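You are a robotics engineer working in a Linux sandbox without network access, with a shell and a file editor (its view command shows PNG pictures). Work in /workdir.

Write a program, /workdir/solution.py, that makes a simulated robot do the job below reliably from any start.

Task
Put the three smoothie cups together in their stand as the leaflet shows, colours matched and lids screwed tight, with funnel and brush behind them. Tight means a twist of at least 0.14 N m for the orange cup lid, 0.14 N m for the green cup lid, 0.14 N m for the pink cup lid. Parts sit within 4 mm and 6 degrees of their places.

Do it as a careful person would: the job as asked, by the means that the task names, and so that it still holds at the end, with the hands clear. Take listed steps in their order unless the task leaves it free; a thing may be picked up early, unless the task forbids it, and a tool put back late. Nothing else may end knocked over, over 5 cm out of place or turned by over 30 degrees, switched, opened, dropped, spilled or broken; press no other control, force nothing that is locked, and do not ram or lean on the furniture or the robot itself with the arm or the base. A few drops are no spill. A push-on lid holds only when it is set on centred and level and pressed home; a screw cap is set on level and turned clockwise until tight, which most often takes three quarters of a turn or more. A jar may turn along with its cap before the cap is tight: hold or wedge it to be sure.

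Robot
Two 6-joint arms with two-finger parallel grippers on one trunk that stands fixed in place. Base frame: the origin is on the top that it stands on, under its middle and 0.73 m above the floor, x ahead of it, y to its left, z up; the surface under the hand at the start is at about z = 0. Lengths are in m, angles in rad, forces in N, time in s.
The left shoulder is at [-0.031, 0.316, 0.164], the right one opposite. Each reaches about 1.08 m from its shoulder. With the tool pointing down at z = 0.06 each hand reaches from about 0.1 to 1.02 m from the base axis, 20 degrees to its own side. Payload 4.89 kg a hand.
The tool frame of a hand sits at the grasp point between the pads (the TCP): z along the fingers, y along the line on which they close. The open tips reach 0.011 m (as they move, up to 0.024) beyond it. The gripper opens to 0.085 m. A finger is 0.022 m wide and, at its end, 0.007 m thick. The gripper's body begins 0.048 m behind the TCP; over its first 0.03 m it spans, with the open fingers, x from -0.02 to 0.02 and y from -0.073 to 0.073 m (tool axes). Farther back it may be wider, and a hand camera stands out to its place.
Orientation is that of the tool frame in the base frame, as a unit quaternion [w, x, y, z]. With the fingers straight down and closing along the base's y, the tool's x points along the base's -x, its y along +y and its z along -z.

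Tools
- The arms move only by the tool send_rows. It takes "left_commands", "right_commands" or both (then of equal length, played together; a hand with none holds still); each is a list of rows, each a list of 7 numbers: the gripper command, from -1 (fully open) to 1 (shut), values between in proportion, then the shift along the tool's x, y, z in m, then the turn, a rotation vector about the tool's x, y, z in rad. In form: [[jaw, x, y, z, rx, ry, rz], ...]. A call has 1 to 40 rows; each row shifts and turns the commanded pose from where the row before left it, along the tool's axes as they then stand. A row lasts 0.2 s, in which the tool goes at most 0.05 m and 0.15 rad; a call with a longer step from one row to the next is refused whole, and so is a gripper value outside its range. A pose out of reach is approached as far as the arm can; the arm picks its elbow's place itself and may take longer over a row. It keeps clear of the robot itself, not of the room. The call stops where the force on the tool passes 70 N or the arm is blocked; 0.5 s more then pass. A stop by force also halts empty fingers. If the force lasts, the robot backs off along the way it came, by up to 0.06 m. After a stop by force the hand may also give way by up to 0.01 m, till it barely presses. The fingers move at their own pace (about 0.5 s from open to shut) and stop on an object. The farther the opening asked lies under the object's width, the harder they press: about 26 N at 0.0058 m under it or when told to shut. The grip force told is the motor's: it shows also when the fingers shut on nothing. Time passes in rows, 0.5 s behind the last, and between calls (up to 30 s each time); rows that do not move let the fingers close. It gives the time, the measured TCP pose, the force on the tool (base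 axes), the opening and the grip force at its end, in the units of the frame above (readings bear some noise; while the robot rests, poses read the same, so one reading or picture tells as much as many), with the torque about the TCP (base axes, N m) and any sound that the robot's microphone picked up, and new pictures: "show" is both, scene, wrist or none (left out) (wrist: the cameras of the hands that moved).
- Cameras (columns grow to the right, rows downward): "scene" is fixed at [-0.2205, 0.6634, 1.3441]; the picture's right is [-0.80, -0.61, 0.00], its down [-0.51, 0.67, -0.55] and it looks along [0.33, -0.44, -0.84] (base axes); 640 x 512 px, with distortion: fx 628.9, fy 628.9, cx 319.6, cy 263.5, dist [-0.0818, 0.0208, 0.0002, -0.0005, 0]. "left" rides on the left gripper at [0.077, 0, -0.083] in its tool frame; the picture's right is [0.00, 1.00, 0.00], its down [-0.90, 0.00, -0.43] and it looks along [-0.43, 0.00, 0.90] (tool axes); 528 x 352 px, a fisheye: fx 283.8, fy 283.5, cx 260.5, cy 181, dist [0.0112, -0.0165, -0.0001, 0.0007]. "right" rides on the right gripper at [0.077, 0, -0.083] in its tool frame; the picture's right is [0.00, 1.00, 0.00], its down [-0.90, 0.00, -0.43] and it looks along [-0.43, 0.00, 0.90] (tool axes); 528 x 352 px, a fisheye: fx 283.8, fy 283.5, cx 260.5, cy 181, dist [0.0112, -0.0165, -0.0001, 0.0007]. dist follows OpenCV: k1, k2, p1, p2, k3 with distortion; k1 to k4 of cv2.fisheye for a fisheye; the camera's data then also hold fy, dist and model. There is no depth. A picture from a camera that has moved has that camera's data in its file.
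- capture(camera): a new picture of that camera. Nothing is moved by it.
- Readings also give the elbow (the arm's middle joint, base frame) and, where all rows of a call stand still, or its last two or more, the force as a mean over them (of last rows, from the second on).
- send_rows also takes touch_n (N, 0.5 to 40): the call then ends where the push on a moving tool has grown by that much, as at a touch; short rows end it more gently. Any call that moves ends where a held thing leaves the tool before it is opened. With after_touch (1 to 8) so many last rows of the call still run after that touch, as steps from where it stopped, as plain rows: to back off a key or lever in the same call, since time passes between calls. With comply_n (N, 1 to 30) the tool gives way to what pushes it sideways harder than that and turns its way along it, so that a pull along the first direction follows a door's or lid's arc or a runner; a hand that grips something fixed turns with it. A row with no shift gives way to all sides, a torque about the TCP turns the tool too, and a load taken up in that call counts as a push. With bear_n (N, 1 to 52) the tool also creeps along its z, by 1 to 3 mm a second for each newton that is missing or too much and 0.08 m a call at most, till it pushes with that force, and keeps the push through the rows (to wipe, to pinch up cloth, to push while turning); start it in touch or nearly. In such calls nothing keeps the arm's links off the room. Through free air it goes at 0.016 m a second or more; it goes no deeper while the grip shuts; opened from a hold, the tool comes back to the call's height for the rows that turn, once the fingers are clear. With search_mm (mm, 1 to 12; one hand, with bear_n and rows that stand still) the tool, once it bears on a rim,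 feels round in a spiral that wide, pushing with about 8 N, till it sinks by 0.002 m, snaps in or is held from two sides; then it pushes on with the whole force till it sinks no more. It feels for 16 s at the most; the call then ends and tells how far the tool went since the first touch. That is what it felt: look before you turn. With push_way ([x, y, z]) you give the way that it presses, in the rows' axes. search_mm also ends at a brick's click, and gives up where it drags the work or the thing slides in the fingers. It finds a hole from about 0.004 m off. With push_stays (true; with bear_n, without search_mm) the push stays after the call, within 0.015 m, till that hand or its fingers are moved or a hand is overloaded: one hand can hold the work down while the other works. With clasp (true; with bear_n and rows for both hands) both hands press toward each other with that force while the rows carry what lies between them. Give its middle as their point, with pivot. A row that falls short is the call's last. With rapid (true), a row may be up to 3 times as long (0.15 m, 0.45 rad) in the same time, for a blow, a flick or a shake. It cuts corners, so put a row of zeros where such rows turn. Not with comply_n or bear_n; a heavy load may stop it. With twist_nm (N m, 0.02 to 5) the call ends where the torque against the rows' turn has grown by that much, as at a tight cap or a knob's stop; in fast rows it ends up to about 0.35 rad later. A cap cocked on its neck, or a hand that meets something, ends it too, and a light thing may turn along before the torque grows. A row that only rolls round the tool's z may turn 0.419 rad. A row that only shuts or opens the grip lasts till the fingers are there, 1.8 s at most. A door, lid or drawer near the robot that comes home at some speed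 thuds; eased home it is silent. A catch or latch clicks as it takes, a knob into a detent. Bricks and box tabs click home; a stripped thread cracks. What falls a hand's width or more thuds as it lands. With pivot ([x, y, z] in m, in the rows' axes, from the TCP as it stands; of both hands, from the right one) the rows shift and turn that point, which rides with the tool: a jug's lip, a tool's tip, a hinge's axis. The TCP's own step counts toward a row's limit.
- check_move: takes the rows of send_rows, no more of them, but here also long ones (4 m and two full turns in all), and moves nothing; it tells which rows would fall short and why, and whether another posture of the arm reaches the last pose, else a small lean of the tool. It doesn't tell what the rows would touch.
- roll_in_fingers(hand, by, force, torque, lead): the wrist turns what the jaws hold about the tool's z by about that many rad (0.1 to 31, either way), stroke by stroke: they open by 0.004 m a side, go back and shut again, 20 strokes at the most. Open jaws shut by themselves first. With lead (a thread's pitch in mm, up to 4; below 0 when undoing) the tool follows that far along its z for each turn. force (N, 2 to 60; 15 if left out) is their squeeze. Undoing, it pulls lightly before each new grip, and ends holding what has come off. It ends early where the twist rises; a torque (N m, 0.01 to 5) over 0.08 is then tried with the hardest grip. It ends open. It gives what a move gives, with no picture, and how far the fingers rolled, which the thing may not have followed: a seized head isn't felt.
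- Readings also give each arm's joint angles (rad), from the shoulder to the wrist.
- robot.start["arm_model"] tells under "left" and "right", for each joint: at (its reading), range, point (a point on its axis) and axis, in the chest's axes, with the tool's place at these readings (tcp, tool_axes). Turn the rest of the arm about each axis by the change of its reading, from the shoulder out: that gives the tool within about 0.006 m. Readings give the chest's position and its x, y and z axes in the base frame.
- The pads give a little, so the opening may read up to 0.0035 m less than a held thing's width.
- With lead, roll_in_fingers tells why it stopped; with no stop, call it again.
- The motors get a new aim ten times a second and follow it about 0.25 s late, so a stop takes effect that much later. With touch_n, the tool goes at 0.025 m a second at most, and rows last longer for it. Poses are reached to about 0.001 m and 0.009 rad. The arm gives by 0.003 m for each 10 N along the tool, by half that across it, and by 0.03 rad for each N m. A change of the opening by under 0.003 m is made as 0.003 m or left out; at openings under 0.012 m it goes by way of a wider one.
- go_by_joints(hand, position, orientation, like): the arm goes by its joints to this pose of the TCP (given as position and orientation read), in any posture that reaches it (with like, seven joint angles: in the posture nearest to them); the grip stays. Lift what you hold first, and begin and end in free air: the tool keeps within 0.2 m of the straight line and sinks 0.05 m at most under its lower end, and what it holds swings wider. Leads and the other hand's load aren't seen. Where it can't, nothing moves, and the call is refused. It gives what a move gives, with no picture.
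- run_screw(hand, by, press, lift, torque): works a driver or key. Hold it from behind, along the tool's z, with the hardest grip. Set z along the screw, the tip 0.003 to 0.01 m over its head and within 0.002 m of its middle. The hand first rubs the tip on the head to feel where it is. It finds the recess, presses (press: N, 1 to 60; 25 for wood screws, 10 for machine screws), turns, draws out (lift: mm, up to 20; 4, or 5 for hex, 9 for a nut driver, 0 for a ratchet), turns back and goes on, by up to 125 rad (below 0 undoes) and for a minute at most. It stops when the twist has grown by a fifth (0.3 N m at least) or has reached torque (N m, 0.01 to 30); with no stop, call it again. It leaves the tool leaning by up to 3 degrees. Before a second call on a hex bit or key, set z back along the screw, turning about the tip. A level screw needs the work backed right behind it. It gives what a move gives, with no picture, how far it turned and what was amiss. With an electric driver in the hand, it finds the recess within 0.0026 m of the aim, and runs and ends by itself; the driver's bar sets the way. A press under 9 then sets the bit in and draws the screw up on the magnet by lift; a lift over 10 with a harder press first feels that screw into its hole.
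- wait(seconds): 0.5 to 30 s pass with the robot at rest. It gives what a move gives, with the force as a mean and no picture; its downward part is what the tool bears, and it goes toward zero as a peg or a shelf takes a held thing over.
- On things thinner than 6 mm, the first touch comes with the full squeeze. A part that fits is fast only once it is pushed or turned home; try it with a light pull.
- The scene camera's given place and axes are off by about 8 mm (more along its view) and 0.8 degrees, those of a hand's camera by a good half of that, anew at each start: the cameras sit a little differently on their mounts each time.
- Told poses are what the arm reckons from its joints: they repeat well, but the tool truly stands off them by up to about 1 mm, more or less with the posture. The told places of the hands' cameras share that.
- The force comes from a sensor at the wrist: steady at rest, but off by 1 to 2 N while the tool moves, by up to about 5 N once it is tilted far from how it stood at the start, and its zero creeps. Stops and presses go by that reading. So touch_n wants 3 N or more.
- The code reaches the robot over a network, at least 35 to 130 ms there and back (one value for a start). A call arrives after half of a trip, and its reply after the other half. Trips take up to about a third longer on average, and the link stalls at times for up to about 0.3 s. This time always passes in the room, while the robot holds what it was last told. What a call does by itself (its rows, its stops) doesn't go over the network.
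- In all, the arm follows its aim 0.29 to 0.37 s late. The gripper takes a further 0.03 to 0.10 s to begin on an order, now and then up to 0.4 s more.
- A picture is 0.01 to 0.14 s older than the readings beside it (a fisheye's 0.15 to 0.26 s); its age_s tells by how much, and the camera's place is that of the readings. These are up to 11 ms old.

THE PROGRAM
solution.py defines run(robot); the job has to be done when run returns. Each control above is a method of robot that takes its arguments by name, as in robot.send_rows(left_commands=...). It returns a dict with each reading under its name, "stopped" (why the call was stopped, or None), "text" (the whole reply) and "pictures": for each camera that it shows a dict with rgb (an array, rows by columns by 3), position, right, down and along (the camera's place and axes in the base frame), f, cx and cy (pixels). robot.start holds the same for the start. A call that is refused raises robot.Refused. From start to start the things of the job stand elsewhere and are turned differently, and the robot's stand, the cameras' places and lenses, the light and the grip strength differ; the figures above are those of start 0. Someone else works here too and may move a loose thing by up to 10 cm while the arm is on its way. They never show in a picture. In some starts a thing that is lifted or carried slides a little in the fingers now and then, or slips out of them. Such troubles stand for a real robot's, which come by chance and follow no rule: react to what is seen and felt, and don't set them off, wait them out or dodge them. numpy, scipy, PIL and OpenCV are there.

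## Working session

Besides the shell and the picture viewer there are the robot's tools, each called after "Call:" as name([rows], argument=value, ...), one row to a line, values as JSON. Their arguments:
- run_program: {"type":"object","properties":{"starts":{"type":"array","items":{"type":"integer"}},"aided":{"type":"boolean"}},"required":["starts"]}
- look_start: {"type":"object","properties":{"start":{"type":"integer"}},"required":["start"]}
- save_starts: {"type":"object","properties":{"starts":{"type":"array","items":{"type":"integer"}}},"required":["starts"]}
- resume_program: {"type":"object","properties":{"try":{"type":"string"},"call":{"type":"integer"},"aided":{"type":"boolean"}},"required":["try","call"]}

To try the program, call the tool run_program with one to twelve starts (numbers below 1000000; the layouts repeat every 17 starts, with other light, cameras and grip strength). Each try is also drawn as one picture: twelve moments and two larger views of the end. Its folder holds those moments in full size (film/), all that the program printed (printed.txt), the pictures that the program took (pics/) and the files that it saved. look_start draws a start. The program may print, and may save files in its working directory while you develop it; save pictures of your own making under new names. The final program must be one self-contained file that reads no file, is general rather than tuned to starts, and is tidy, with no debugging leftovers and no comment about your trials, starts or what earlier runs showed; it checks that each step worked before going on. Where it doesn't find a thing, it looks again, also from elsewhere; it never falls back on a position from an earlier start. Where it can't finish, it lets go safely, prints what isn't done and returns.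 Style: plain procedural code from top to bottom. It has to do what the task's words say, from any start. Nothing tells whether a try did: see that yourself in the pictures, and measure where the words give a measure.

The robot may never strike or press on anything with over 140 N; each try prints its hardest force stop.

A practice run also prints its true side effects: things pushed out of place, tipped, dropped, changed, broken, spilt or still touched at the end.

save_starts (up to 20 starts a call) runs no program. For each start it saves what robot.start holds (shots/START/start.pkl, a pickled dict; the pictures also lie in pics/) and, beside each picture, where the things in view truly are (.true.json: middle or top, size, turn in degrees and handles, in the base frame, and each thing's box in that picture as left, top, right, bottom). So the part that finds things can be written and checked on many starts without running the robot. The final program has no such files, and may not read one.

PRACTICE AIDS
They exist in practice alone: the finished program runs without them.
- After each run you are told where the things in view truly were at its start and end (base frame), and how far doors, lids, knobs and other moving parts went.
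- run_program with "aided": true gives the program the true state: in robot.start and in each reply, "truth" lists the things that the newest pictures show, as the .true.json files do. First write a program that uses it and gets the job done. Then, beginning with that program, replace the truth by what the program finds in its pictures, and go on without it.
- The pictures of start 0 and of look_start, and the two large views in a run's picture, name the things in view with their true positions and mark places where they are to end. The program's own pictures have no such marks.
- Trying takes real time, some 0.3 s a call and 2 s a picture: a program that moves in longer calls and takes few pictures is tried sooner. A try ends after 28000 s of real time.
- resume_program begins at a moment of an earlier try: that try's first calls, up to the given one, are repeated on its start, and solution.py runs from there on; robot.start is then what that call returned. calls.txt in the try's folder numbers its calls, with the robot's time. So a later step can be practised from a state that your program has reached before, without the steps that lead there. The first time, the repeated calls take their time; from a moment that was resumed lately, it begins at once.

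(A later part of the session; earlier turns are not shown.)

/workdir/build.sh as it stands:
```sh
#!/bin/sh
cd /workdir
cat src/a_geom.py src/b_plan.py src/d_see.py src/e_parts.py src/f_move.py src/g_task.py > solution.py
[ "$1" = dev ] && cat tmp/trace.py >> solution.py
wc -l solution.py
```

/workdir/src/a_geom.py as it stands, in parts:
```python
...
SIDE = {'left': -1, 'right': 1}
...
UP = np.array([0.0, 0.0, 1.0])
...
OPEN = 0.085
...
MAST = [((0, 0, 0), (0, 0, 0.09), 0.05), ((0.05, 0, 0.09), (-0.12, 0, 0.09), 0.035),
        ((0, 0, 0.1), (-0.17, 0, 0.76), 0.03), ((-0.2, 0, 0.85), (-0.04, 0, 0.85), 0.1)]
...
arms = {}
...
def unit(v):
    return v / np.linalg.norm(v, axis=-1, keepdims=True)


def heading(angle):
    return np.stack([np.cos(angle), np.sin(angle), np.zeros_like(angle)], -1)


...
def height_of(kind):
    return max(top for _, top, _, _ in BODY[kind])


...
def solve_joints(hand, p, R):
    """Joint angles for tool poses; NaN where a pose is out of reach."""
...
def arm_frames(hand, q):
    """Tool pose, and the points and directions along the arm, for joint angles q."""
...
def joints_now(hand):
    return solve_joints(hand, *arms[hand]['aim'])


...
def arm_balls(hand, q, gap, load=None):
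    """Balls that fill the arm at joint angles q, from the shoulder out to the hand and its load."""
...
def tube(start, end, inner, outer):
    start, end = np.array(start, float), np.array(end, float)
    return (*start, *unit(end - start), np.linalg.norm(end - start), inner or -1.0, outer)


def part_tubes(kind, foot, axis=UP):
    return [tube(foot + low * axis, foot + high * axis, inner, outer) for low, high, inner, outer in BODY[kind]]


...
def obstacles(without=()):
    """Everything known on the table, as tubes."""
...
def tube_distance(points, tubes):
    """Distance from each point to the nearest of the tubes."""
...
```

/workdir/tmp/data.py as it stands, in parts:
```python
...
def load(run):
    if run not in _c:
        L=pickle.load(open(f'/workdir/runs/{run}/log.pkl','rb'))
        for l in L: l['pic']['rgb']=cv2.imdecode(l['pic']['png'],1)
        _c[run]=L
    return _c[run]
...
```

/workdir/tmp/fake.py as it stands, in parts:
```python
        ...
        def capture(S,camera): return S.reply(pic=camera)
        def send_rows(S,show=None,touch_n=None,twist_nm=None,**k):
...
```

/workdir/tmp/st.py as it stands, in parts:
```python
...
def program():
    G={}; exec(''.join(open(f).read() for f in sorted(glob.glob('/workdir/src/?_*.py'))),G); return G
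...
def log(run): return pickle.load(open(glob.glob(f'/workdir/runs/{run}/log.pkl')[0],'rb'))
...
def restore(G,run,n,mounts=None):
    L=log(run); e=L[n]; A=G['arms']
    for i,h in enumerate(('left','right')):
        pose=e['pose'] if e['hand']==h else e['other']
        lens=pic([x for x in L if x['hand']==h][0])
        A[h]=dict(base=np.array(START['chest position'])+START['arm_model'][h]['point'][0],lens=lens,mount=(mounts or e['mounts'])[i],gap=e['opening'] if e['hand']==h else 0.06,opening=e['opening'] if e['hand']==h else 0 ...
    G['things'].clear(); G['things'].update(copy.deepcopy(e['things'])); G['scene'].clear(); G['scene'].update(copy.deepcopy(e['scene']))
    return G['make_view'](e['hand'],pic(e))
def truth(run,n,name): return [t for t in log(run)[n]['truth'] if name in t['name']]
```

```bash
cd /workdir && python - <<'E'
import sys; sys.path.insert(0,'/workdir/tmp')
import st, numpy as np
for n in (84,85,86,87): print(n,st.truth('022_start104',n,'pink cup lid'))
G=st.program(); globals().update(G)
v=st.restore(G,'022_start44',47)
print(arms['right']['base'],arms['left']['base'])
R=arms['right']['pose'][1]
for p in ([0.0913,0.3156,0.0675],[0.091,0.3148,0.065],[0.0944,0.3118,0.0507],[0.0932,0.3086,0.041]):
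    q=solve_joints('right',np.array(p),R); c,r=arm_balls('right',q,OPEN)
    m=tube_distance(c,[tube(a,b,0,r_) for a,b,r_ in MAST])-r; o=tube_distance(c,obstacles(['third grid']))-r
    print(q.round(2),'mast %.3f'%m.min(),m.argmin(),c[m.argmin()].round(3),'things %.3f'%o.min(),o.argmin(),c[o.argmin()].round(3))
print(c[24:47].round(3))
print(joints_now('left'))
E
grep "#188\|#212" runs/022_start44/trace.txt | cut -c1-400
```

```text
84 [{'name': 'pink cup lid', 'centre': [0.377, -0.343, 0.024], 'size': [0.074, 0.074, 0.038], 'yaw': -92.0, 'tilt': 0, 'foot_top_z': [0.005, 0.043]}]
85 [{'name': 'pink cup lid', 'centre': [0.377, -0.343, 0.024], 'size': [0.074, 0.074, 0.038], 'yaw': -92.0, 'tilt': 0, 'foot_top_z': [0.005, 0.043]}]
86 [{'name': 'pink cup lid', 'centre': [0.376, -0.394, 0.024], 'size': [0.074, 0.074, 0.038], 'yaw': -92.0, 'tilt': 0, 'foot_top_z': [0.005, 0.043]}]
87 [{'name': 'pink cup lid', 'centre': [0.376, -0.394, 0.024], 'size': [0.074, 0.074, 0.038], 'yaw': -92.0, 'tilt': 0, 'foot_top_z': [0.005, 0.043]}]
[ 0.0598 -0.4201  0.1641] [0.0598 0.4199 0.1641]
[ 1.24  0.61  1.8   2.93  1.26 -0.5 ] mast 0.073 42 [0.092 0.09  0.211] things 0.036 38 [0.237 0.054 0.219]
[ 1.24  0.62  1.8   2.94  1.26 -0.5 ] mast 0.072 42 [0.092 0.089 0.209] things 0.033 38 [0.237 0.053 0.216]
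[ 1.23  0.64  1.82  2.97  1.26 -0.5 ] mast 0.066 42 [0.095 0.086 0.195] things 0.019 38 [0.24  0.049 0.202]
[ 1.23  0.65  1.83  2.99  1.26 -0.5 ] mast 0.057 42 [0.093 0.083 0.185] things 0.009 38 [0.238 0.046 0.192]
[[ 0.126 -0.17   0.502]
 [ 0.085 -0.156  0.502]
 [ 0.044 -0.141  0.502]
 [ 0.003 -0.127  0.502]
 [ 0.138 -0.174  0.502]
 [ 0.147 -0.149  0.467]
 [ 0.156 -0.124  0.433]
 [ 0.165 -0.098  0.399]
 [ 0.174 -0.073  0.364]
 [ 0.182 -0.048  0.33 ]
 [ 0.191 -0.023  0.296]
 [ 0.2    0.003  0.261]
 [ 0.209  0.028  0.227]
 [ 0.218  0.053  0.192]
 [ 0.238  0.046  0.192]
 [ 0.194  0.061  0.192]
 [ 0.149  0.077  0.192]
 [ 0.104  0.093  0.192]
 [ 0.093  0.083  0.185]
 [ 0.106  0.118  0.206]
 [ 0.118  0.153  0.227]
 [ 0.129  0.166  0.258]
 [ 0.124  0.188  0.225]]
[-1.8018972  -0.1018624   1.64667395  1.54498283  1.57361897  0.10988884]
    #188 t340 r x4  at [0.0913, 0.3156, 0.0675] err [-2.0, 7.1, 26.9] F [-0.1, -0.3, 1.1] gap 0.0851 stopped in row 4 (right hand): the arm was blocked (forearm on something outside); the com 
    #212 t389 r x4  at [0.091, 0.3148, 0.065] err [-2.1, 6.3, 24.4] F [-0.4, 0.1, 0.9] gap 0.0851 stopped in row 4 (right hand): the arm was blocked (forearm on something outside); the com 
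```

View /workdir/runs/022_start44/film.png

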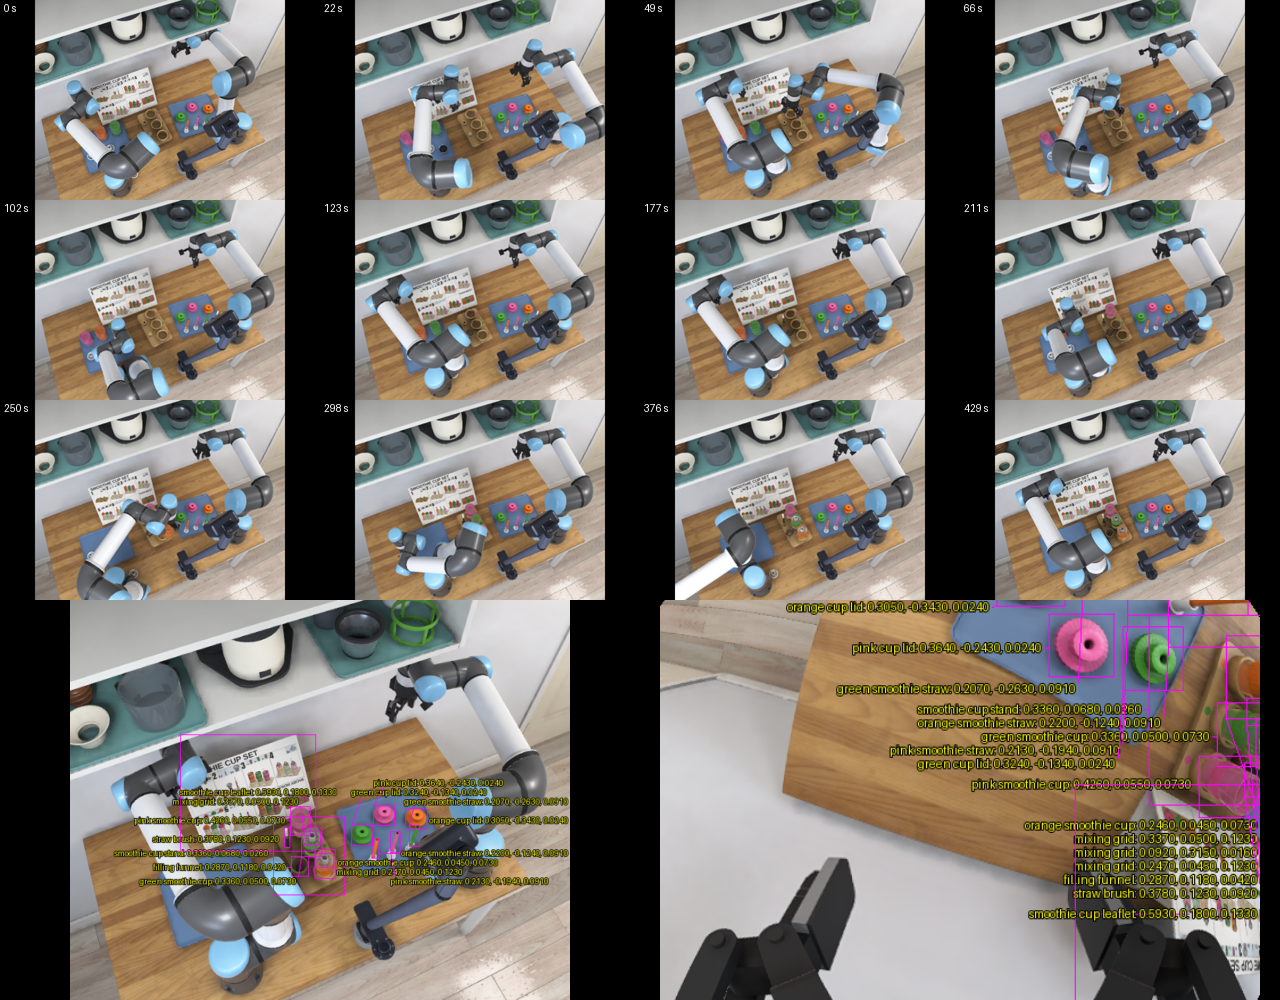

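```bash
cd /workdir && ls shots runs/022_start44 runs/022_start44/pics | head -60; cat > tmp/t_mast.py <<'E'
import sys,pickle; sys.path.insert(0,'/workdir/tmp')
import st, numpy as np, cv2
G=st.program(); out=[]
for s in range(17):
    S=pickle.load(open(f'shots/{s}/start.pkl','rb'))
    print(s,np.round(np.array(S['chest position'])+S['arm_model']['left']['point'][0],3),np.round(S['pictures']['scene']['position'],2))
for s in (0,10,16,2):
    S=pickle.load(open(f'shots/{s}/start.pkl','rb')); P=S['pictures']['scene']; im=P['rgb'].copy()
    A=np.array([P['right'],P['down'],P['along']])
    def pr(x):
        c=(np.array(x,float)-P['position'])@A.T
        return cv2.projectPoints(c[None],np.zeros(3),np.zeros(3),np.array([[P['f'],0,P['cx']],[0,P['fy'],P['cy']],[0,0,1]]),np.array(P['dist']))[0][0,0].astype(int),c[2]
    for a,b,r in G['MAST']:
        (u,d),(w,e)=pr(a),pr(b)
        cv2.line(im,tuple(u),tuple(w),(255,0,0),1); cv2.circle(im,tuple(u),int(r*P['f']/d),(255,0,0),1); cv2.circle(im,tuple(w),int(r*P['f']/e),(255,0,0),1)
    out.append(im)
cv2.imwrite('tmp/mast.png',np.vstack([np.hstack(out[:2]),np.hstack(out[2:])])[...,::-1])
E
python tmp/t_mast.py
```

```text
runs/022_start44:
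calls.txt
film
film.png
log.pkl
pics
printed.txt
solution.py
trace.txt

runs/022_start44/pics:
000_left.json
000_left.png
000_right.json
000_right.png
000_scene.json
000_scene.png
003_left.json
003_left.png
007_left.json
007_left.png
011_left.json
011_left.png
014_right.json
014_right.png
018_right.json
018_right.png
022_right.json
022_right.png
027_right.json
027_right.png
031_right.json
031_right.png
035_right.json
035_right.png
041_left.json
041_left.png
045_left.json
045_left.png
049_left.json
049_left.png
053_left.json
053_left.png
058_left.json
058_left.png
062_left.json
062_left.png
066_left.json
066_left.png
073_left.json
073_left.png
078_right.json
078_right.png
083_right.json
083_right.png
088_right.json
088_right.png
097_right.json
097_right.png
102_left.json
0 [0.06  0.42  0.164] [-0.22  0.66  1.34]
1 [0.06  0.42  0.164] [-0.09  0.02  0.84]
2 [0.06  0.42  0.164] [-0.1  -0.    0.83]
3 [0.06  0.42  0.164] [-0.1  -0.    0.83]
4 [0.06  0.42  0.164] [-1.22  1.02  1.5 ]
5 [0.06  0.42  0.164] [-0.34  0.37  1.52]
6 [0.06  0.42  0.164] [-0.61  1.67  0.98]
7 [0.06  0.42  0.164] [-0.15  0.38  1.57]
8 [0.06  0.42  0.164] [-0.09  0.01  0.84]
9 [0.06  0.42  0.164] [-1.15  0.69  1.26]
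10 [0.06  0.42  0.164] [-0.58 -1.96  1.26]
11 [0.06  0.42  0.164] [-1.43  0.94  1.43]
12 [0.06  0.42  0.164] [-1.01 -0.03  1.55]
13 [0.06  0.42  0.164] [-0.88  1.01  1.05]
14 [0.06  0.42  0.164] [-0.19  0.3   1.57]
15 [0.06  0.42  0.164] [-0.42  0.44  1.58]
16 [0.06  0.42  0.164] [-0.16  1.1   0.91]Traceback (most recent call last):
  File "/workdir/tmp/t_mast.py", line 15, in <module>
    cv2.line(im,tuple(u),tuple(w),(255,0,0),1); cv2.circle(im,tuple(u),int(r*P['f']/d),(255,0,0),1); cv2.circle(im,tuple(w),int(r*P['f']/e),(255,0,0),1)
                                                ~~~~~~~~~~^^^^^^^^^^^^^^^^^^^^^^^^^^^^^^^^^^^^^^^^^
cv2.error: OpenCV(4.12.0) /io/opencv/modules/imgproc/src/drawing.cpp:1912: error: (-215:Assertion failed) radius >= 0 && thickness <= MAX_THICKNESS && 0 <= shift && shift <= XY_SHIFT in function 'circle'
```

View /workdir/tmp/mast.png

```text
The path /workdir/tmp/mast.png does not exist. Please provide a valid path.
```

```bash
cd /workdir && sed -i 's/for s in (0,10,16,2):/for s in (0,10,12,6):/; s/int(r\*P\[.f.\]\/d)/abs(int(r*P["f"]\/d))/; s/int(r\*P\[.f.\]\/e)/abs(int(r*P["f"]\/e))/' tmp/t_mast.py && python tmp/t_mast.py >/dev/null; grep -n "^188\|^212\|^184" runs/022_start44/calls.txt
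```

```text
184:184 334.6 s send_rows
188:188 339.7 s send_rows
212:212 388.8 s send_rows
```

View /workdir/tmp/mast.png

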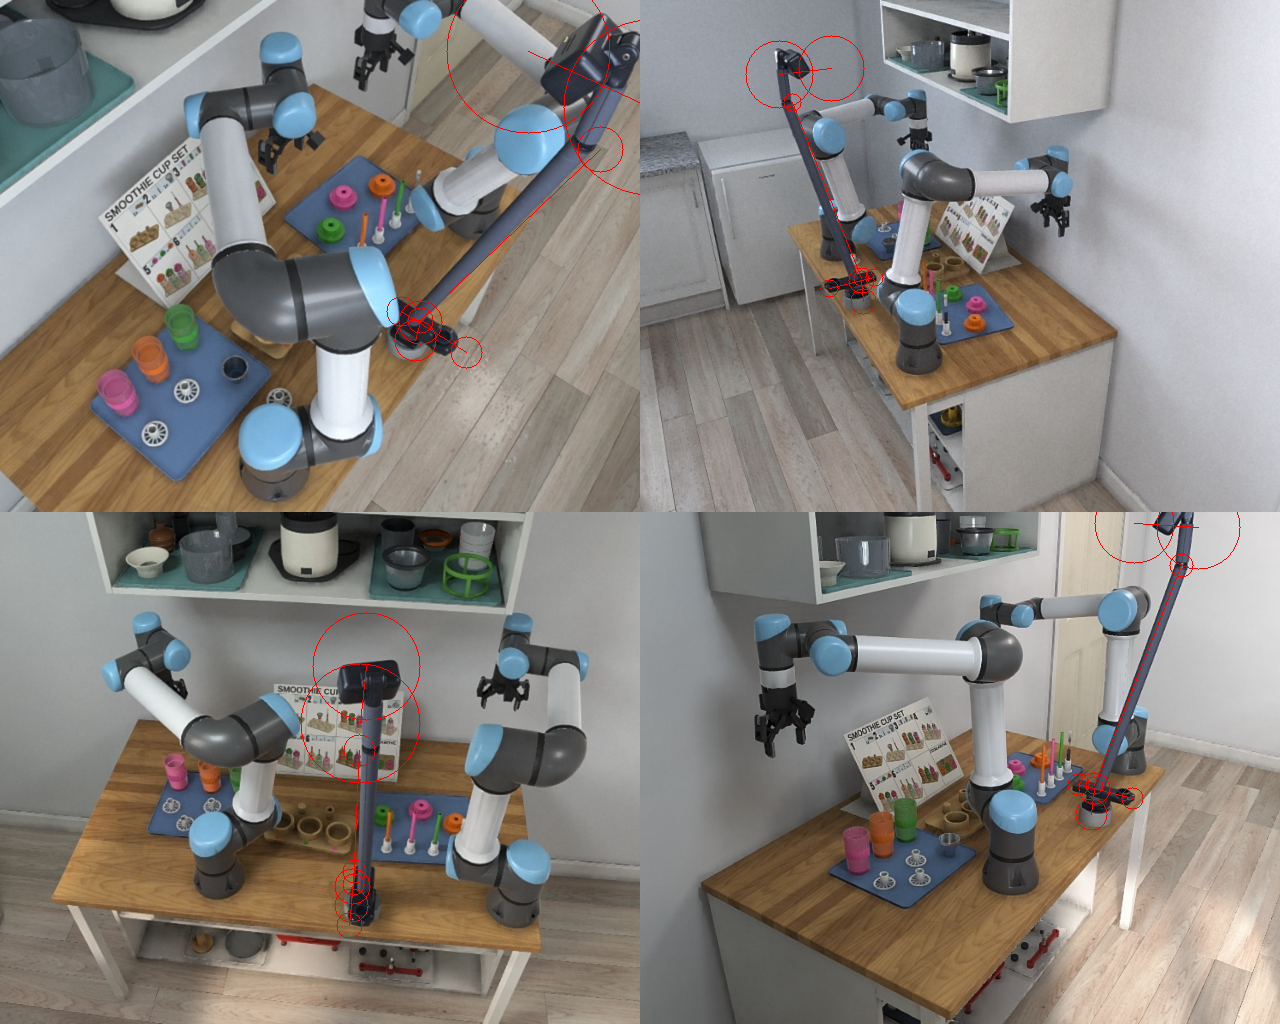

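```bash
cd /workdir && cat > solution.py <<'E'
def run(robot):
    print(robot.start['text'][:1800])
    for c in ('scene', 'right'):
        robot.capture(camera=c)
E
```

```text
(no output)
```

Call:
resume_program(try="022_start44", call=188, aided=true)

```text
start 44: the program ran to its end; ended at 340 s after 2 calls; force stops 0; side effects: none; picture: runs/023_start44/film.png
truly, at the start (base frame, m): smoothie cup stand middle [0.335, 0.066, 0.026], turned 3.0 degrees; orange smoothie cup middle [0.411, 0.415, 0.063], turned -91.0 degrees; mixing grid middle [0.313, 0.527, 0.021], turned -91.0 degrees; orange smoothie straw middle [0.22, -0.124, 0.091], turned -95.0 degrees; green smoothie cup middle [0.409, 0.315, 0.063], turned -91.0 degrees; mixing grid middle [0.092, 0.315, 0.016], turned 179.0 degrees; green smoothie straw middle [0.207, -0.264, 0.091], turned -95.0 degrees; pink smoothie cup middle [0.413, 0.515, 0.063], turned -91.0 degrees; mixing grid middle [0.31, 0.397, 0.021], turned -91.0 degrees; pink smoothie straw middle [0.213, -0.194, 0.091], turned -95.0 degrees; filling funnel middle [0.254, 0.318, 0.032], turned -91.0 degrees; straw brush middle [0.2, -0.333, 0.082], turned -95.0 degrees; orange cup lid middle [0.305, -0.343, 0.024], turned -95.0 degrees; green cup lid middle [0.324, -0.134, 0.024], turned -95.0 degrees; pink cup lid middle [0.364, -0.243, 0.024], turned -95.0 degrees; smoothie cup parts tray middle [0.336, 0.417, 0.005], turned -91.0 degrees
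truly, at the end (base frame, m): smoothie cup stand middle [0.336, 0.068, 0.026], turned 3.0 degrees; orange smoothie cup middle [0.247, 0.045, 0.073], turned -151.0 degrees; mixing grid middle [0.337, 0.05, 0.123], turned -166.0 degrees; orange smoothie straw middle [0.22, -0.124, 0.091], turned -95.0 degrees; green smoothie cup middle [0.336, 0.05, 0.073], turned -121.0 degrees; mixing grid middle [0.092, 0.315, 0.016], turned 179.0 degrees; pink smoothie cup middle [0.426, 0.055, 0.073], turned -151.0 degrees; mixing grid middle [0.247, 0.044, 0.123], turned -170.0 degrees; pink smoothie straw middle [0.213, -0.194, 0.091], turned -95.0 degrees; filling funnel middle [0.287, 0.118, 0.042], turned -74.0 degrees; straw brush middle [0.378, 0.123, 0.092], turned -55.0 degrees; green cup lid middle [0.324, -0.134, 0.024], turned -95.0 degrees; pink cup lid middle [0.364, -0.243, 0.024], turned -95.0 degrees; smoothie cup parts tray middle [0.336, 0.417, 0.005], turned -91.0 degrees
clock: 339.7
left_position: [0.087, 0.8871, 0.355]
left_orientation: [0.001, 0.817, -0.577, -0.001]
left_force: [0.8, 0.1, -0.1]
left_ft_torque: [-0.01, 0.1, 0.0]
left_finger_gap: 0.0305
left_grip_force: 0.1
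left_joint angles: [-1.801, -0.101, 0.0, 1.646, 1.543, 1.574, 0.11]
left_elbow: [0.077, 0.38, 0.5869]
right_position: [0.0915, 0.3155, 0.0676]
right_orientation: [-0.193, 0.759, -0.575, -0.237]
right_force: [-0.1, -0.3, 1.1]
right_ft_torque: [-0.02, -0.06, -0.07]
right_finger_gap: 0.0851
right_grip_force: 0.0
right_joint angles: [1.239, 0.618, 0.0, 1.815, 2.974, 1.25, -0.517]
right_elbow: [0.1339, -0.1849, 0.5099]
right joints allow a turn about the tool's z of: [0.0, 0.0]
the right forearm leant on something, up to 75 N
chest position: [0.0, 0.0, 0.164]
chest axes: [[1.0, 0.0, 0.0], [0.0, 1.0, 0.0], [0.0, 0.0, 1.0]]
hardest press of base, trunk or arm so far: 74 N
stops so far: 1
stopped in row 4 (right hand): the arm was blocked (forearm on something outside); the commanded pose is now the measured one
```

```bash
cd /workdir && ls runs/023_start44/pics runs/023_start44/film | tail -30
```

```text
runs/023_start44/film:
00_0s.png
01_22s.png
02_44s.png
03_60s.png
04_96s.png
05_115s.png
06_142s.png
07_190s.png
08_224s.png
09_268s.png
10_316s.png
11_340s.png

runs/023_start44/pics:
221_scene.json
221_scene.png
222_right.json
222_right.png
```

View /workdir/runs/023_start44/film.png

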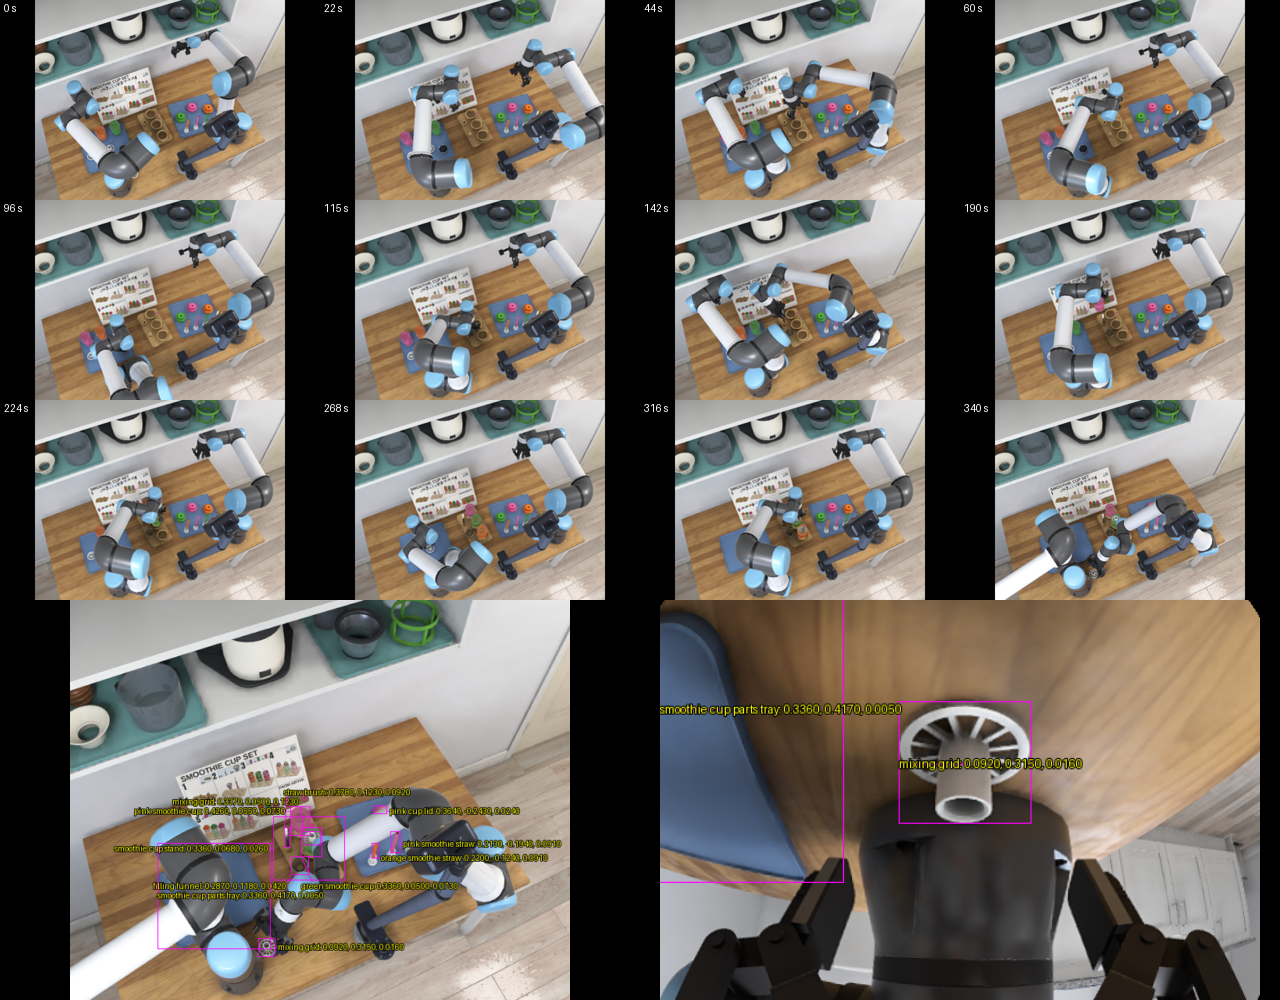

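```bash
cd /workdir && cat > tmp/t_arm.py <<'E'
import sys,pickle,json; sys.path.insert(0,'/workdir/tmp')
import st, numpy as np, cv2
G=st.program(); globals().update(G)
v=st.restore(G,'022_start44',47)
P=json.load(open('runs/023_start44/pics/221_scene.json')); im=cv2.imread('runs/023_start44/pics/221_scene.png'); K=3
im=cv2.resize(im,None,fx=K,fy=K,interpolation=cv2.INTER_CUBIC)
A=np.array([P['right'],P['down'],P['along']])
def pr(x):
    c=(np.array(x,float)-P['position'])@A.T
    return (K*cv2.projectPoints(c[None],np.zeros(3),np.zeros(3),np.array([[P['f'],0,P['cx']],[0,P['fy'],P['cy']],[0,0,1]]),np.array(P['dist'],float))[0][0,0]+1).astype(int),c[2]
q=np.array([1.239, 0.618, 1.815, 2.974, 1.25, -0.517])
c,r=arm_balls('right',q,OPEN)
print(arm_frames('right',q)[0])
raw=im.copy()
for a,b in zip(c[:54],r):
    u,d=pr(a); cv2.circle(im,tuple(u),int(K*b*P['f']/d),(0,0,255),1)
u,_=pr([0.2,0,0.25])
f=lambda im: im[max(u[1]-400,0):u[1]+350,max(u[0]-400,0):u[0]+400]
cv2.imwrite('tmp/arm.png',np.hstack([f(raw),f(im)]))
E
python tmp/t_arm.py
```

```text
[0.09072051 0.31527384 0.06749542]
```

View /workdir/tmp/arm.png

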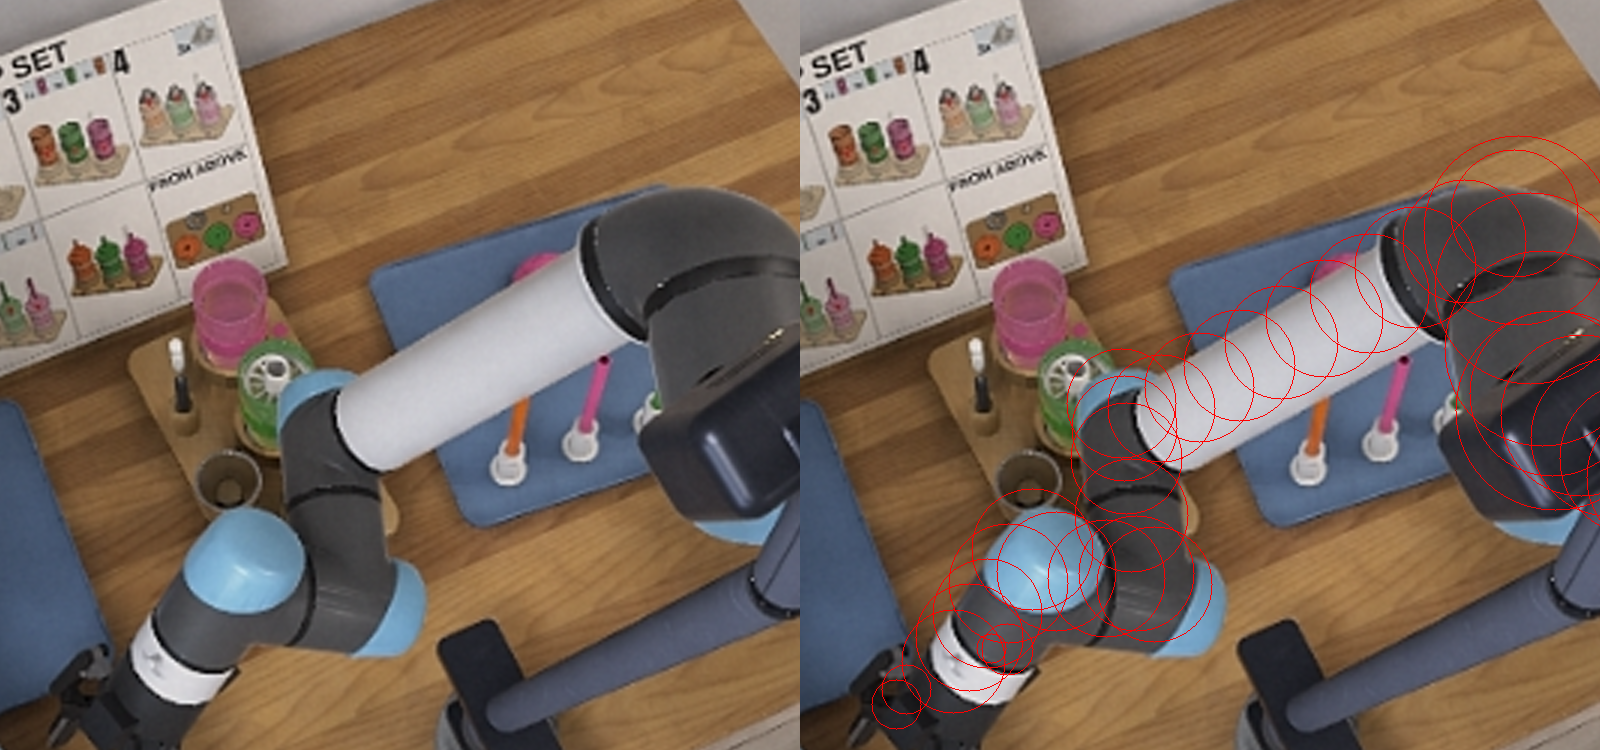

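```bash
cd /workdir && cat > solution.py <<'E'
import numpy as np
from scipy.spatial.transform import Rotation
def run(robot):
    r = robot.start
    def go(d, n=1):
        nonlocal r
        w, x, y, z = r['right_orientation']; R = Rotation.from_quat([x, y, z, w]).as_matrix()
        r = robot.send_rows(right_commands=[[-1, *map(float, R.T @ d / n), 0, 0, 0]] * n)
    for dx, dy in ((0, 0), (0.02, 0), (0.04, 0), (0.07, 0), (0.02, -0.02), (0.02, -0.04), (0.02, -0.07), (0.05, 0.02)):
        go(np.array([0, 0, 0.11 - r['right_position'][2]]), 4)
        go(np.array([0.093 + dx, 0.309 + dy, 0.095]) - r['right_position'], 4)
        while r['right_position'][2] > 0.04 and 'leant' not in r['text']:
            go(np.array([0, 0, -0.004]))
        print(dx, dy, r['right_position'], r['right_joint angles'], [l for l in r['text'].split('\n') if 'leant' in l])
E
```

```text
(no output)
```

Call:
resume_program(try="022_start44", call=188)

```text
start 44: the program did not end by itself; ended at 36613 s after 41397 calls; force stops 0; side effects: none; picture: runs/024_start44/film.png
truly, at the start (base frame, m): smoothie cup stand middle [0.335, 0.066, 0.026], turned 3.0 degrees; orange smoothie cup middle [0.411, 0.415, 0.063], turned -91.0 degrees; mixing grid middle [0.313, 0.527, 0.021], turned -91.0 degrees; orange smoothie straw middle [0.22, -0.124, 0.091], turned -95.0 degrees; green smoothie cup middle [0.409, 0.315, 0.063], turned -91.0 degrees; mixing grid middle [0.092, 0.315, 0.016], turned 179.0 degrees; green smoothie straw middle [0.207, -0.264, 0.091], turned -95.0 degrees; pink smoothie cup middle [0.413, 0.515, 0.063], turned -91.0 degrees; mixing grid middle [0.31, 0.397, 0.021], turned -91.0 degrees; pink smoothie straw middle [0.213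, -0.194, 0.091], turned -95.0 degrees; filling funnel middle [0.254, 0.318, 0.032], turned -91.0 degrees; straw brush middle [0.2, -0.333, 0.082], turned -95.0 degrees; orange cup lid middle [0.305, -0.343, 0.024], turned -95.0 degrees; green cup lid middle [0.324, -0.134, 0.024], turned -95.0 degrees; pink cup lid middle [0.364, -0.243, 0.024], turned -95.0 degrees; smoothie cup parts tray middle [0.336, 0.417, 0.005], turned -91.0 degrees
truly, at the end (base frame, m): smoothie cup stand middle [0.336, 0.068, 0.026], turned 3.0 degrees; orange smoothie cup middle [0.247, 0.045, 0.073], turned -151.0 degrees; orange smoothie straw middle [0.22, -0.124, 0.091], turned -95.0 degrees; green smoothie cup middle [0.336, 0.05, 0.073], turned -121.0 degrees; mixing grid middle [0.092, 0.315, 0.016], turned 179.0 degrees; pink smoothie cup middle [0.426, 0.055, 0.073], turned -151.0 degrees; pink smoothie straw middle [0.213, -0.194, 0.091], turned -95.0 degrees; filling funnel middle [0.287, 0.118, 0.042], turned -74.0 degrees; straw brush middle [0.378, 0.123, 0.092], turned -55.0 degrees; green cup lid middle [0.324, -0.134, 0.024], turned -95.0 degrees; smoothie cup parts tray middle [0.336, 0.417, 0.005], turned -91.0 degrees
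0 0 [0.0932, 0.3099, 0.0571] [1.232, 0.628, 0.0, 1.836, 3.007, 1.248, -0.522] ['the right forearm leant on something, up to 14 N']
0.02 0 [0.1131, 0.3098, 0.0596] [1.201, 0.625, 0.0, 1.827, 2.985, 1.23, -0.55] ['the right forearm leant on something, up to 4 N']
0.04 0 [0.1333, 0.3106, 0.0586] [1.169, 0.632, 0.0, 1.819, 2.978, 1.215, -0.579] ['the right forearm leant on something, up to 28 N']
0.07 0 [0.1637, 0.3101, 0.0542] [1.122, 0.646, 0.0, 1.805, 2.96, 1.192, -0.623] ['the right forearm leant on something, up to 26 N']
0.02 -0.02 [0.1133, 0.291, 0.0583] [1.189, 0.599, 0.0, 1.89, 3.021, 1.223, -0.562] ['the right forearm leant on something, up to 30 N']
0.02 -0.04 [0.1129, 0.2699, 0.052] [1.175, 0.578, 0.0, 1.955, 3.056, 1.218, -0.574] ['the right forearm leant on something, up to 6 N']
0.02 -0.07 [0.1129, 0.2396, 0.0382] [1.152, 0.562, 0.0, 2.047, 3.124, 1.206, -0.595] []
```

```bash
cd /workdir && ./build.sh dev && du -sh runs/024_start44 && cat > tmp/t_fa.py <<'E'
import sys,pickle,json; sys.path.insert(0,'/workdir/tmp')
import st, numpy as np
G=st.program(); globals().update(G)
v=st.restore(G,'022_start44',47)
Q=[[1.232,0.628,1.836,3.007,1.248,-0.522],[1.201,0.625,1.827,2.985,1.23,-0.55],[1.169,0.632,1.819,2.978,1.215,-0.579],[1.122,0.646,1.805,2.96,1.192,-0.623],[1.189,0.599,1.89,3.021,1.223,-0.562],[1.175,0.578,1.955,3.056,1.218,-0.574],[1.152,0.562,2.047,3.124,1.206,-0.595]]
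for q in map(np.array,Q):
    p,R,(inw,elb,end,link)=arm_frames('right',q); d=unit(end-elb); n=np.cross(inw,d)
    h=np.array([0.247,0.045,0.139])-end
    c,r=arm_balls('right',q,OPEN); o=tube_distance(c,obstacles(['third grid']))-r
    print(end.round(3),'hub along %.3f inward %.3f perp %.3f'%(h@d,h@inw,h@n),'model %.3f'%o.min(),o.argmin())
E
python tmp/t_fa.py
```

```text
1614 solution.py
5.1M	runs/024_start44
[0.224 0.047 0.203] hub along 0.053 inward -0.022 perp 0.036 model 0.020 38
[0.24  0.044 0.206] hub along 0.054 inward -0.006 perp 0.040 model 0.023 38
[0.256 0.041 0.205] hub along 0.051 inward 0.010 perp 0.042 model 0.023 39
[0.279 0.035 0.201] hub along 0.045 inward 0.033 perp 0.044 model 0.018 39
[0.238 0.023 0.204] hub along 0.066 inward -0.000 perp 0.020 model 0.023 38
[0.236 0.001 0.198] hub along 0.075 inward 0.007 perp -0.003 model 0.026 37
[ 0.233 -0.031  0.186] hub along 0.079 inward 0.018 perp -0.041 model 0.027 39
```

```bash
cd /workdir && cat > tmp/t_hyp.py <<'E'
import sys,pickle,glob; sys.path.insert(0,'/workdir/tmp')
import st, numpy as np
G=st.program(); globals().update({k:v for k,v in G.items() if k!='run'})
rows=[]
for r in sorted(x.split('/')[-2] for x in glob.glob('runs/0[12][0289]_*/log.pkl')):
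    L=st.log(r)
    try: st.restore(G,r,0)
    except Exception as e: continue
    for n,e in enumerate(L):
        h=e['hand']; q=solve_joints(h,*e['pose'])
        p,R,(inw,elb,end,link)=arm_frames(h,q); b=arms[h]['base']
        for name,t in e['things'].items():
            if t['foot'] is None: continue
            T=part_tubes(t['kind'],t['foot'])
            cap=tube_distance(b+0.138*inw+np.linspace(0,1,30)[:,None]*(elb-b),T).min()
            c,rad=arm_balls(h,q,OPEN); cyl=(tube_distance(c[:24],T)-rad[:24]).min()
            fore=tube_distance(elb+np.linspace(0,1,30)[:,None]*(end-elb),T).min()
            wr=(tube_distance(c[39:47],T)-rad[39:47]).min()
            top=t['foot']+height_of(t['kind'])*UP-b
            rows.append((cap,cyl,fore,wr,r,n,h,name,q[0],q[1],top@inw,top@heading(SIDE[h]*q[0]),top[2]))
pickle.dump(rows,open('tmp/hyp.pkl','wb'))
for k,lab in enumerate(('upper-arm axis','cyl model','forearm axis','wrist')):
    print(lab); seen=set()
    for x in sorted(rows,key=lambda x:x[k]):
        if (x[4],x[7]) in seen: continue
        seen.add((x[4],x[7])); print('  cap %.3f cyl %.3f fore %.3f wr %.3f %s %d %s %s pan %.2f lift %.2f ax %.3f lat %.3f z %.3f'%x)
        if len(seen)>(8 if k<2 else 4): break
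E
python tmp/t_hyp.py
```

```text
upper-arm axis
  cap 0.078 cyl 0.012 fore 0.361 wr 0.287 019_start26 17 right brush pan -0.33 lift -0.61 ax 0.150 lat 0.082 z -0.005
  cap 0.081 cyl -0.001 fore 0.355 wr 0.264 020_start53 68 right pink straw pan -0.60 lift -0.44 ax 0.189 lat 0.070 z 0.013
  cap 0.084 cyl 0.001 fore 0.261 wr 0.134 019_start21 48 left orange cup pan -0.66 lift 0.18 ax 0.210 lat 0.082 z -0.034
  cap 0.084 cyl 0.006 fore 0.396 wr 0.290 019_start19 16 right pink straw pan -0.55 lift -1.01 ax 0.184 lat 0.077 z 0.013
  cap 0.087 cyl 0.010 fore 0.352 wr 0.245 020_start19 18 right pink straw pan -0.53 lift -0.48 ax 0.183 lat 0.081 z 0.013
  cap 0.089 cyl -0.000 fore 0.378 wr 0.283 019_start26 17 right green straw pan -0.33 lift -0.61 ax 0.215 lat 0.055 z 0.013
  cap 0.091 cyl 0.024 fore 0.339 wr 0.239 022_start105 17 right pink straw pan -0.42 lift -0.48 ax 0.163 lat 0.093 z 0.013
  cap 0.091 cyl 0.024 fore 0.239 wr 0.137 019_start22 57 right green straw pan -0.22 lift -0.50 ax 0.162 lat 0.094 z 0.013
  cap 0.092 cyl 0.011 fore 0.300 wr 0.188 022_start31 57 left orange cup pan -0.41 lift 0.15 ax 0.200 lat 0.100 z -0.034
cyl model
  cap 0.081 cyl -0.001 fore 0.355 wr 0.264 020_start53 68 right pink straw pan -0.60 lift -0.44 ax 0.189 lat 0.070 z 0.013
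  cap 0.089 cyl -0.000 fore 0.378 wr 0.283 019_start26 17 right green straw pan -0.33 lift -0.61 ax 0.215 lat 0.055 z 0.013
  cap 0.084 cyl 0.001 fore 0.261 wr 0.134 019_start21 48 left orange cup pan -0.66 lift 0.18 ax 0.210 lat 0.082 z -0.034
  cap 0.084 cyl 0.006 fore 0.396 wr 0.290 019_start19 16 right pink straw pan -0.55 lift -1.01 ax 0.184 lat 0.077 z 0.013
  cap 0.094 cyl 0.007 fore 0.291 wr 0.154 019_start29 41 left orange cup pan -0.81 lift -0.30 ax 0.254 lat 0.032 z -0.034
  cap 0.096 cyl 0.007 fore 0.376 wr 0.274 022_start105 17 right orange straw pan -0.42 lift -0.48 ax 0.222 lat 0.057 z 0.013
  cap 0.097 cyl 0.008 fore 0.377 wr 0.276 019_start20 17 right orange straw pan -0.42 lift -0.48 ax 0.223 lat 0.057 z 0.013
  cap 0.096 cyl 0.009 fore 0.377 wr 0.276 020_start32 48 left orange cup pan -1.25 lift -0.25 ax 0.241 lat -0.066 z -0.034
  cap 0.087 cyl 0.010 fore 0.264 wr 0.154 020_start19 19 right pink straw pan -0.54 lift -0.32 ax 0.184 lat 0.080 z 0.013
forearm axis
  cap 0.461 cyl 0.409 fore 0.100 wr 0.072 020_start44 63 right first grid pan 1.29 lift 0.57 ax -0.048 lat 0.499 z -0.025
  cap 0.453 cyl 0.402 fore 0.101 wr 0.065 022_start44 49 right first grid pan 1.23 lift 0.57 ax -0.021 lat 0.500 z -0.025
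  cap 0.448 cyl 0.396 fore 0.103 wr 0.069 020_start44 63 right orange cup pan 1.29 lift 0.57 ax -0.048 lat 0.499 z -0.034
  cap 0.441 cyl 0.389 fore 0.110 wr 0.067 022_start44 49 right orange cup pan 1.23 lift 0.57 ax -0.021 lat 0.501 z -0.034
  cap 0.208 cyl 0.106 fore 0.112 wr 0.071 019_start20 63 right green straw pan 0.22 lift -0.18 ax 0.004 lat 0.167 z 0.013
wrist
  cap 0.278 cyl 0.204 fore 0.195 wr 0.062 022_start102 48 left orange cup pan 0.64 lift -0.23 ax 0.064 lat 0.300 z -0.034
  cap 0.453 cyl 0.402 fore 0.101 wr 0.065 022_start44 49 right first grid pan 1.23 lift 0.57 ax -0.021 lat 0.500 z -0.025
  cap 0.286 cyl 0.212 fore 0.202 wr 0.067 022_start102 48 left first grid pan 0.64 lift -0.23 ax 0.064 lat 0.300 z -0.025
  cap 0.441 cyl 0.389 fore 0.110 wr 0.067 022_start44 49 right orange cup pan 1.23 lift 0.57 ax -0.021 lat 0.501 z -0.034
  cap 0.230 cyl 0.165 fore 0.164 wr 0.067 020_start30 66 right pink straw pan 0.44 lift 0.02 ax 0.124 lat 0.235 z 0.013
```

```bash
cd /workdir && python - <<'E'
import sys; sys.path.insert(0,'/workdir/tmp')
import st
for n in (0,16,17,18,19): print(n,st.log('019_start26')[n]['tag'],[(t['name'][:12],t['centre'],t['tilt']) for t in st.log('019_start26')[n]['truth'] if 'brush' in t['name'] or 'green smoothie straw' in t['name'] or 'fittings tray' in t['name'] and 'cup' in t['name']])
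for n in (0,47,48,49): print(n,[(t['name'][:12],t['centre'],t['tilt']) for t in st.log('019_start21')[n]['truth'] if 'orange smoothie cup' in t['name']])
E
grep -l "leant" runs/*/trace.txt | head; grep -A3 "^seat_part brush\|^move_part brush" runs/020_start33/trace.txt tmp/fake16.txt runs/019_start26/trace.txt | cut -c1-200
```

```text
0 survey [('green smooth', [0.181, -0.236, 0.091], 0), ('straw brush', [0.186, -0.306, 0.082], 0), ('smoothie cup', [0.274, -0.195, 0.025], 0)]
16 survey/look_for/look_at [('green smooth', [0.181, -0.236, 0.091], 0), ('straw brush', [0.186, -0.306, 0.082], 0)]
17 survey/look_for/look_at [('green smooth', [0.184, -0.239, 0.091], 0), ('straw brush', [0.191, -0.309, 0.082], 1)]
18 survey/look_for/look_at [('green smooth', [0.184, -0.239, 0.091], 0), ('straw brush', [0.191, -0.309, 0.082], 1), ('smoothie cup', [0.276, -0.196, 0.025], 0)]
19 move_part funnel/take funnel [('green smooth', [0.184, -0.239, 0.091], 0), ('straw brush', [0.191, -0.309, 0.082], 1)]
0 [('orange smoot', [0.403, 0.544, 0.063], 0)]
47 [('orange smoot', [0.253, 0.303, 0.073], 0)]
48 [('orange smoot', [0.253, 0.303, 0.073], 0)]
49 [('orange smoot', [0.253, 0.303, 0.073], 0)]
runs/020_start33/trace.txt:move_part brush
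runs/020_start33/trace.txt-  plan_transfer brush [0.2724 0.0604 0.0150] 0.036 () -> ((right,-0.750,0.262,0.785),M)  2.3s
runs/020_start33/trace.txt-  #59 t134 l x16  at [0.5259, 0.3546, 0.3525] err [1.3, 0.0, -0.5] F [0.0, 0.0, -0.2] gap 0.0703  
runs/020_start33/trace.txt-  take brush right -0.750 0.262
--
tmp/fake16.txt:move_part brush
tmp/fake16.txt-  plan_transfer brush [0.2730 0.0597 0.0150] 0.036 () -> ((right,-0.750,0.262,0.785),M)  0.5s
tmp/fake16.txt-  #59 t101 l x15  at [0.5243, 0.3547, 0.3529] err [-0.1, -0.1, -0.0] F [0, 0, 0] gap 0.0700  
tmp/fake16.txt-  take brush right -0.750 0.262
--
runs/019_start26/trace.txt:move_part brush
runs/019_start26/trace.txt-  plan_transfer brush [0.3188 0.0926 0.0150] 0.036 () -> ((right,-0.600,0.262,0.785),M)  0.6s
runs/019_start26/trace.txt-  #83 t176 l x11  at [0.1523, 0.2257, 0.3422] err [0.1, -1.0, 0.5] F [0.1, 0.2, -0.1] gap 0.0704  
runs/019_start26/trace.txt-  take brush right -0.600 0.262
```

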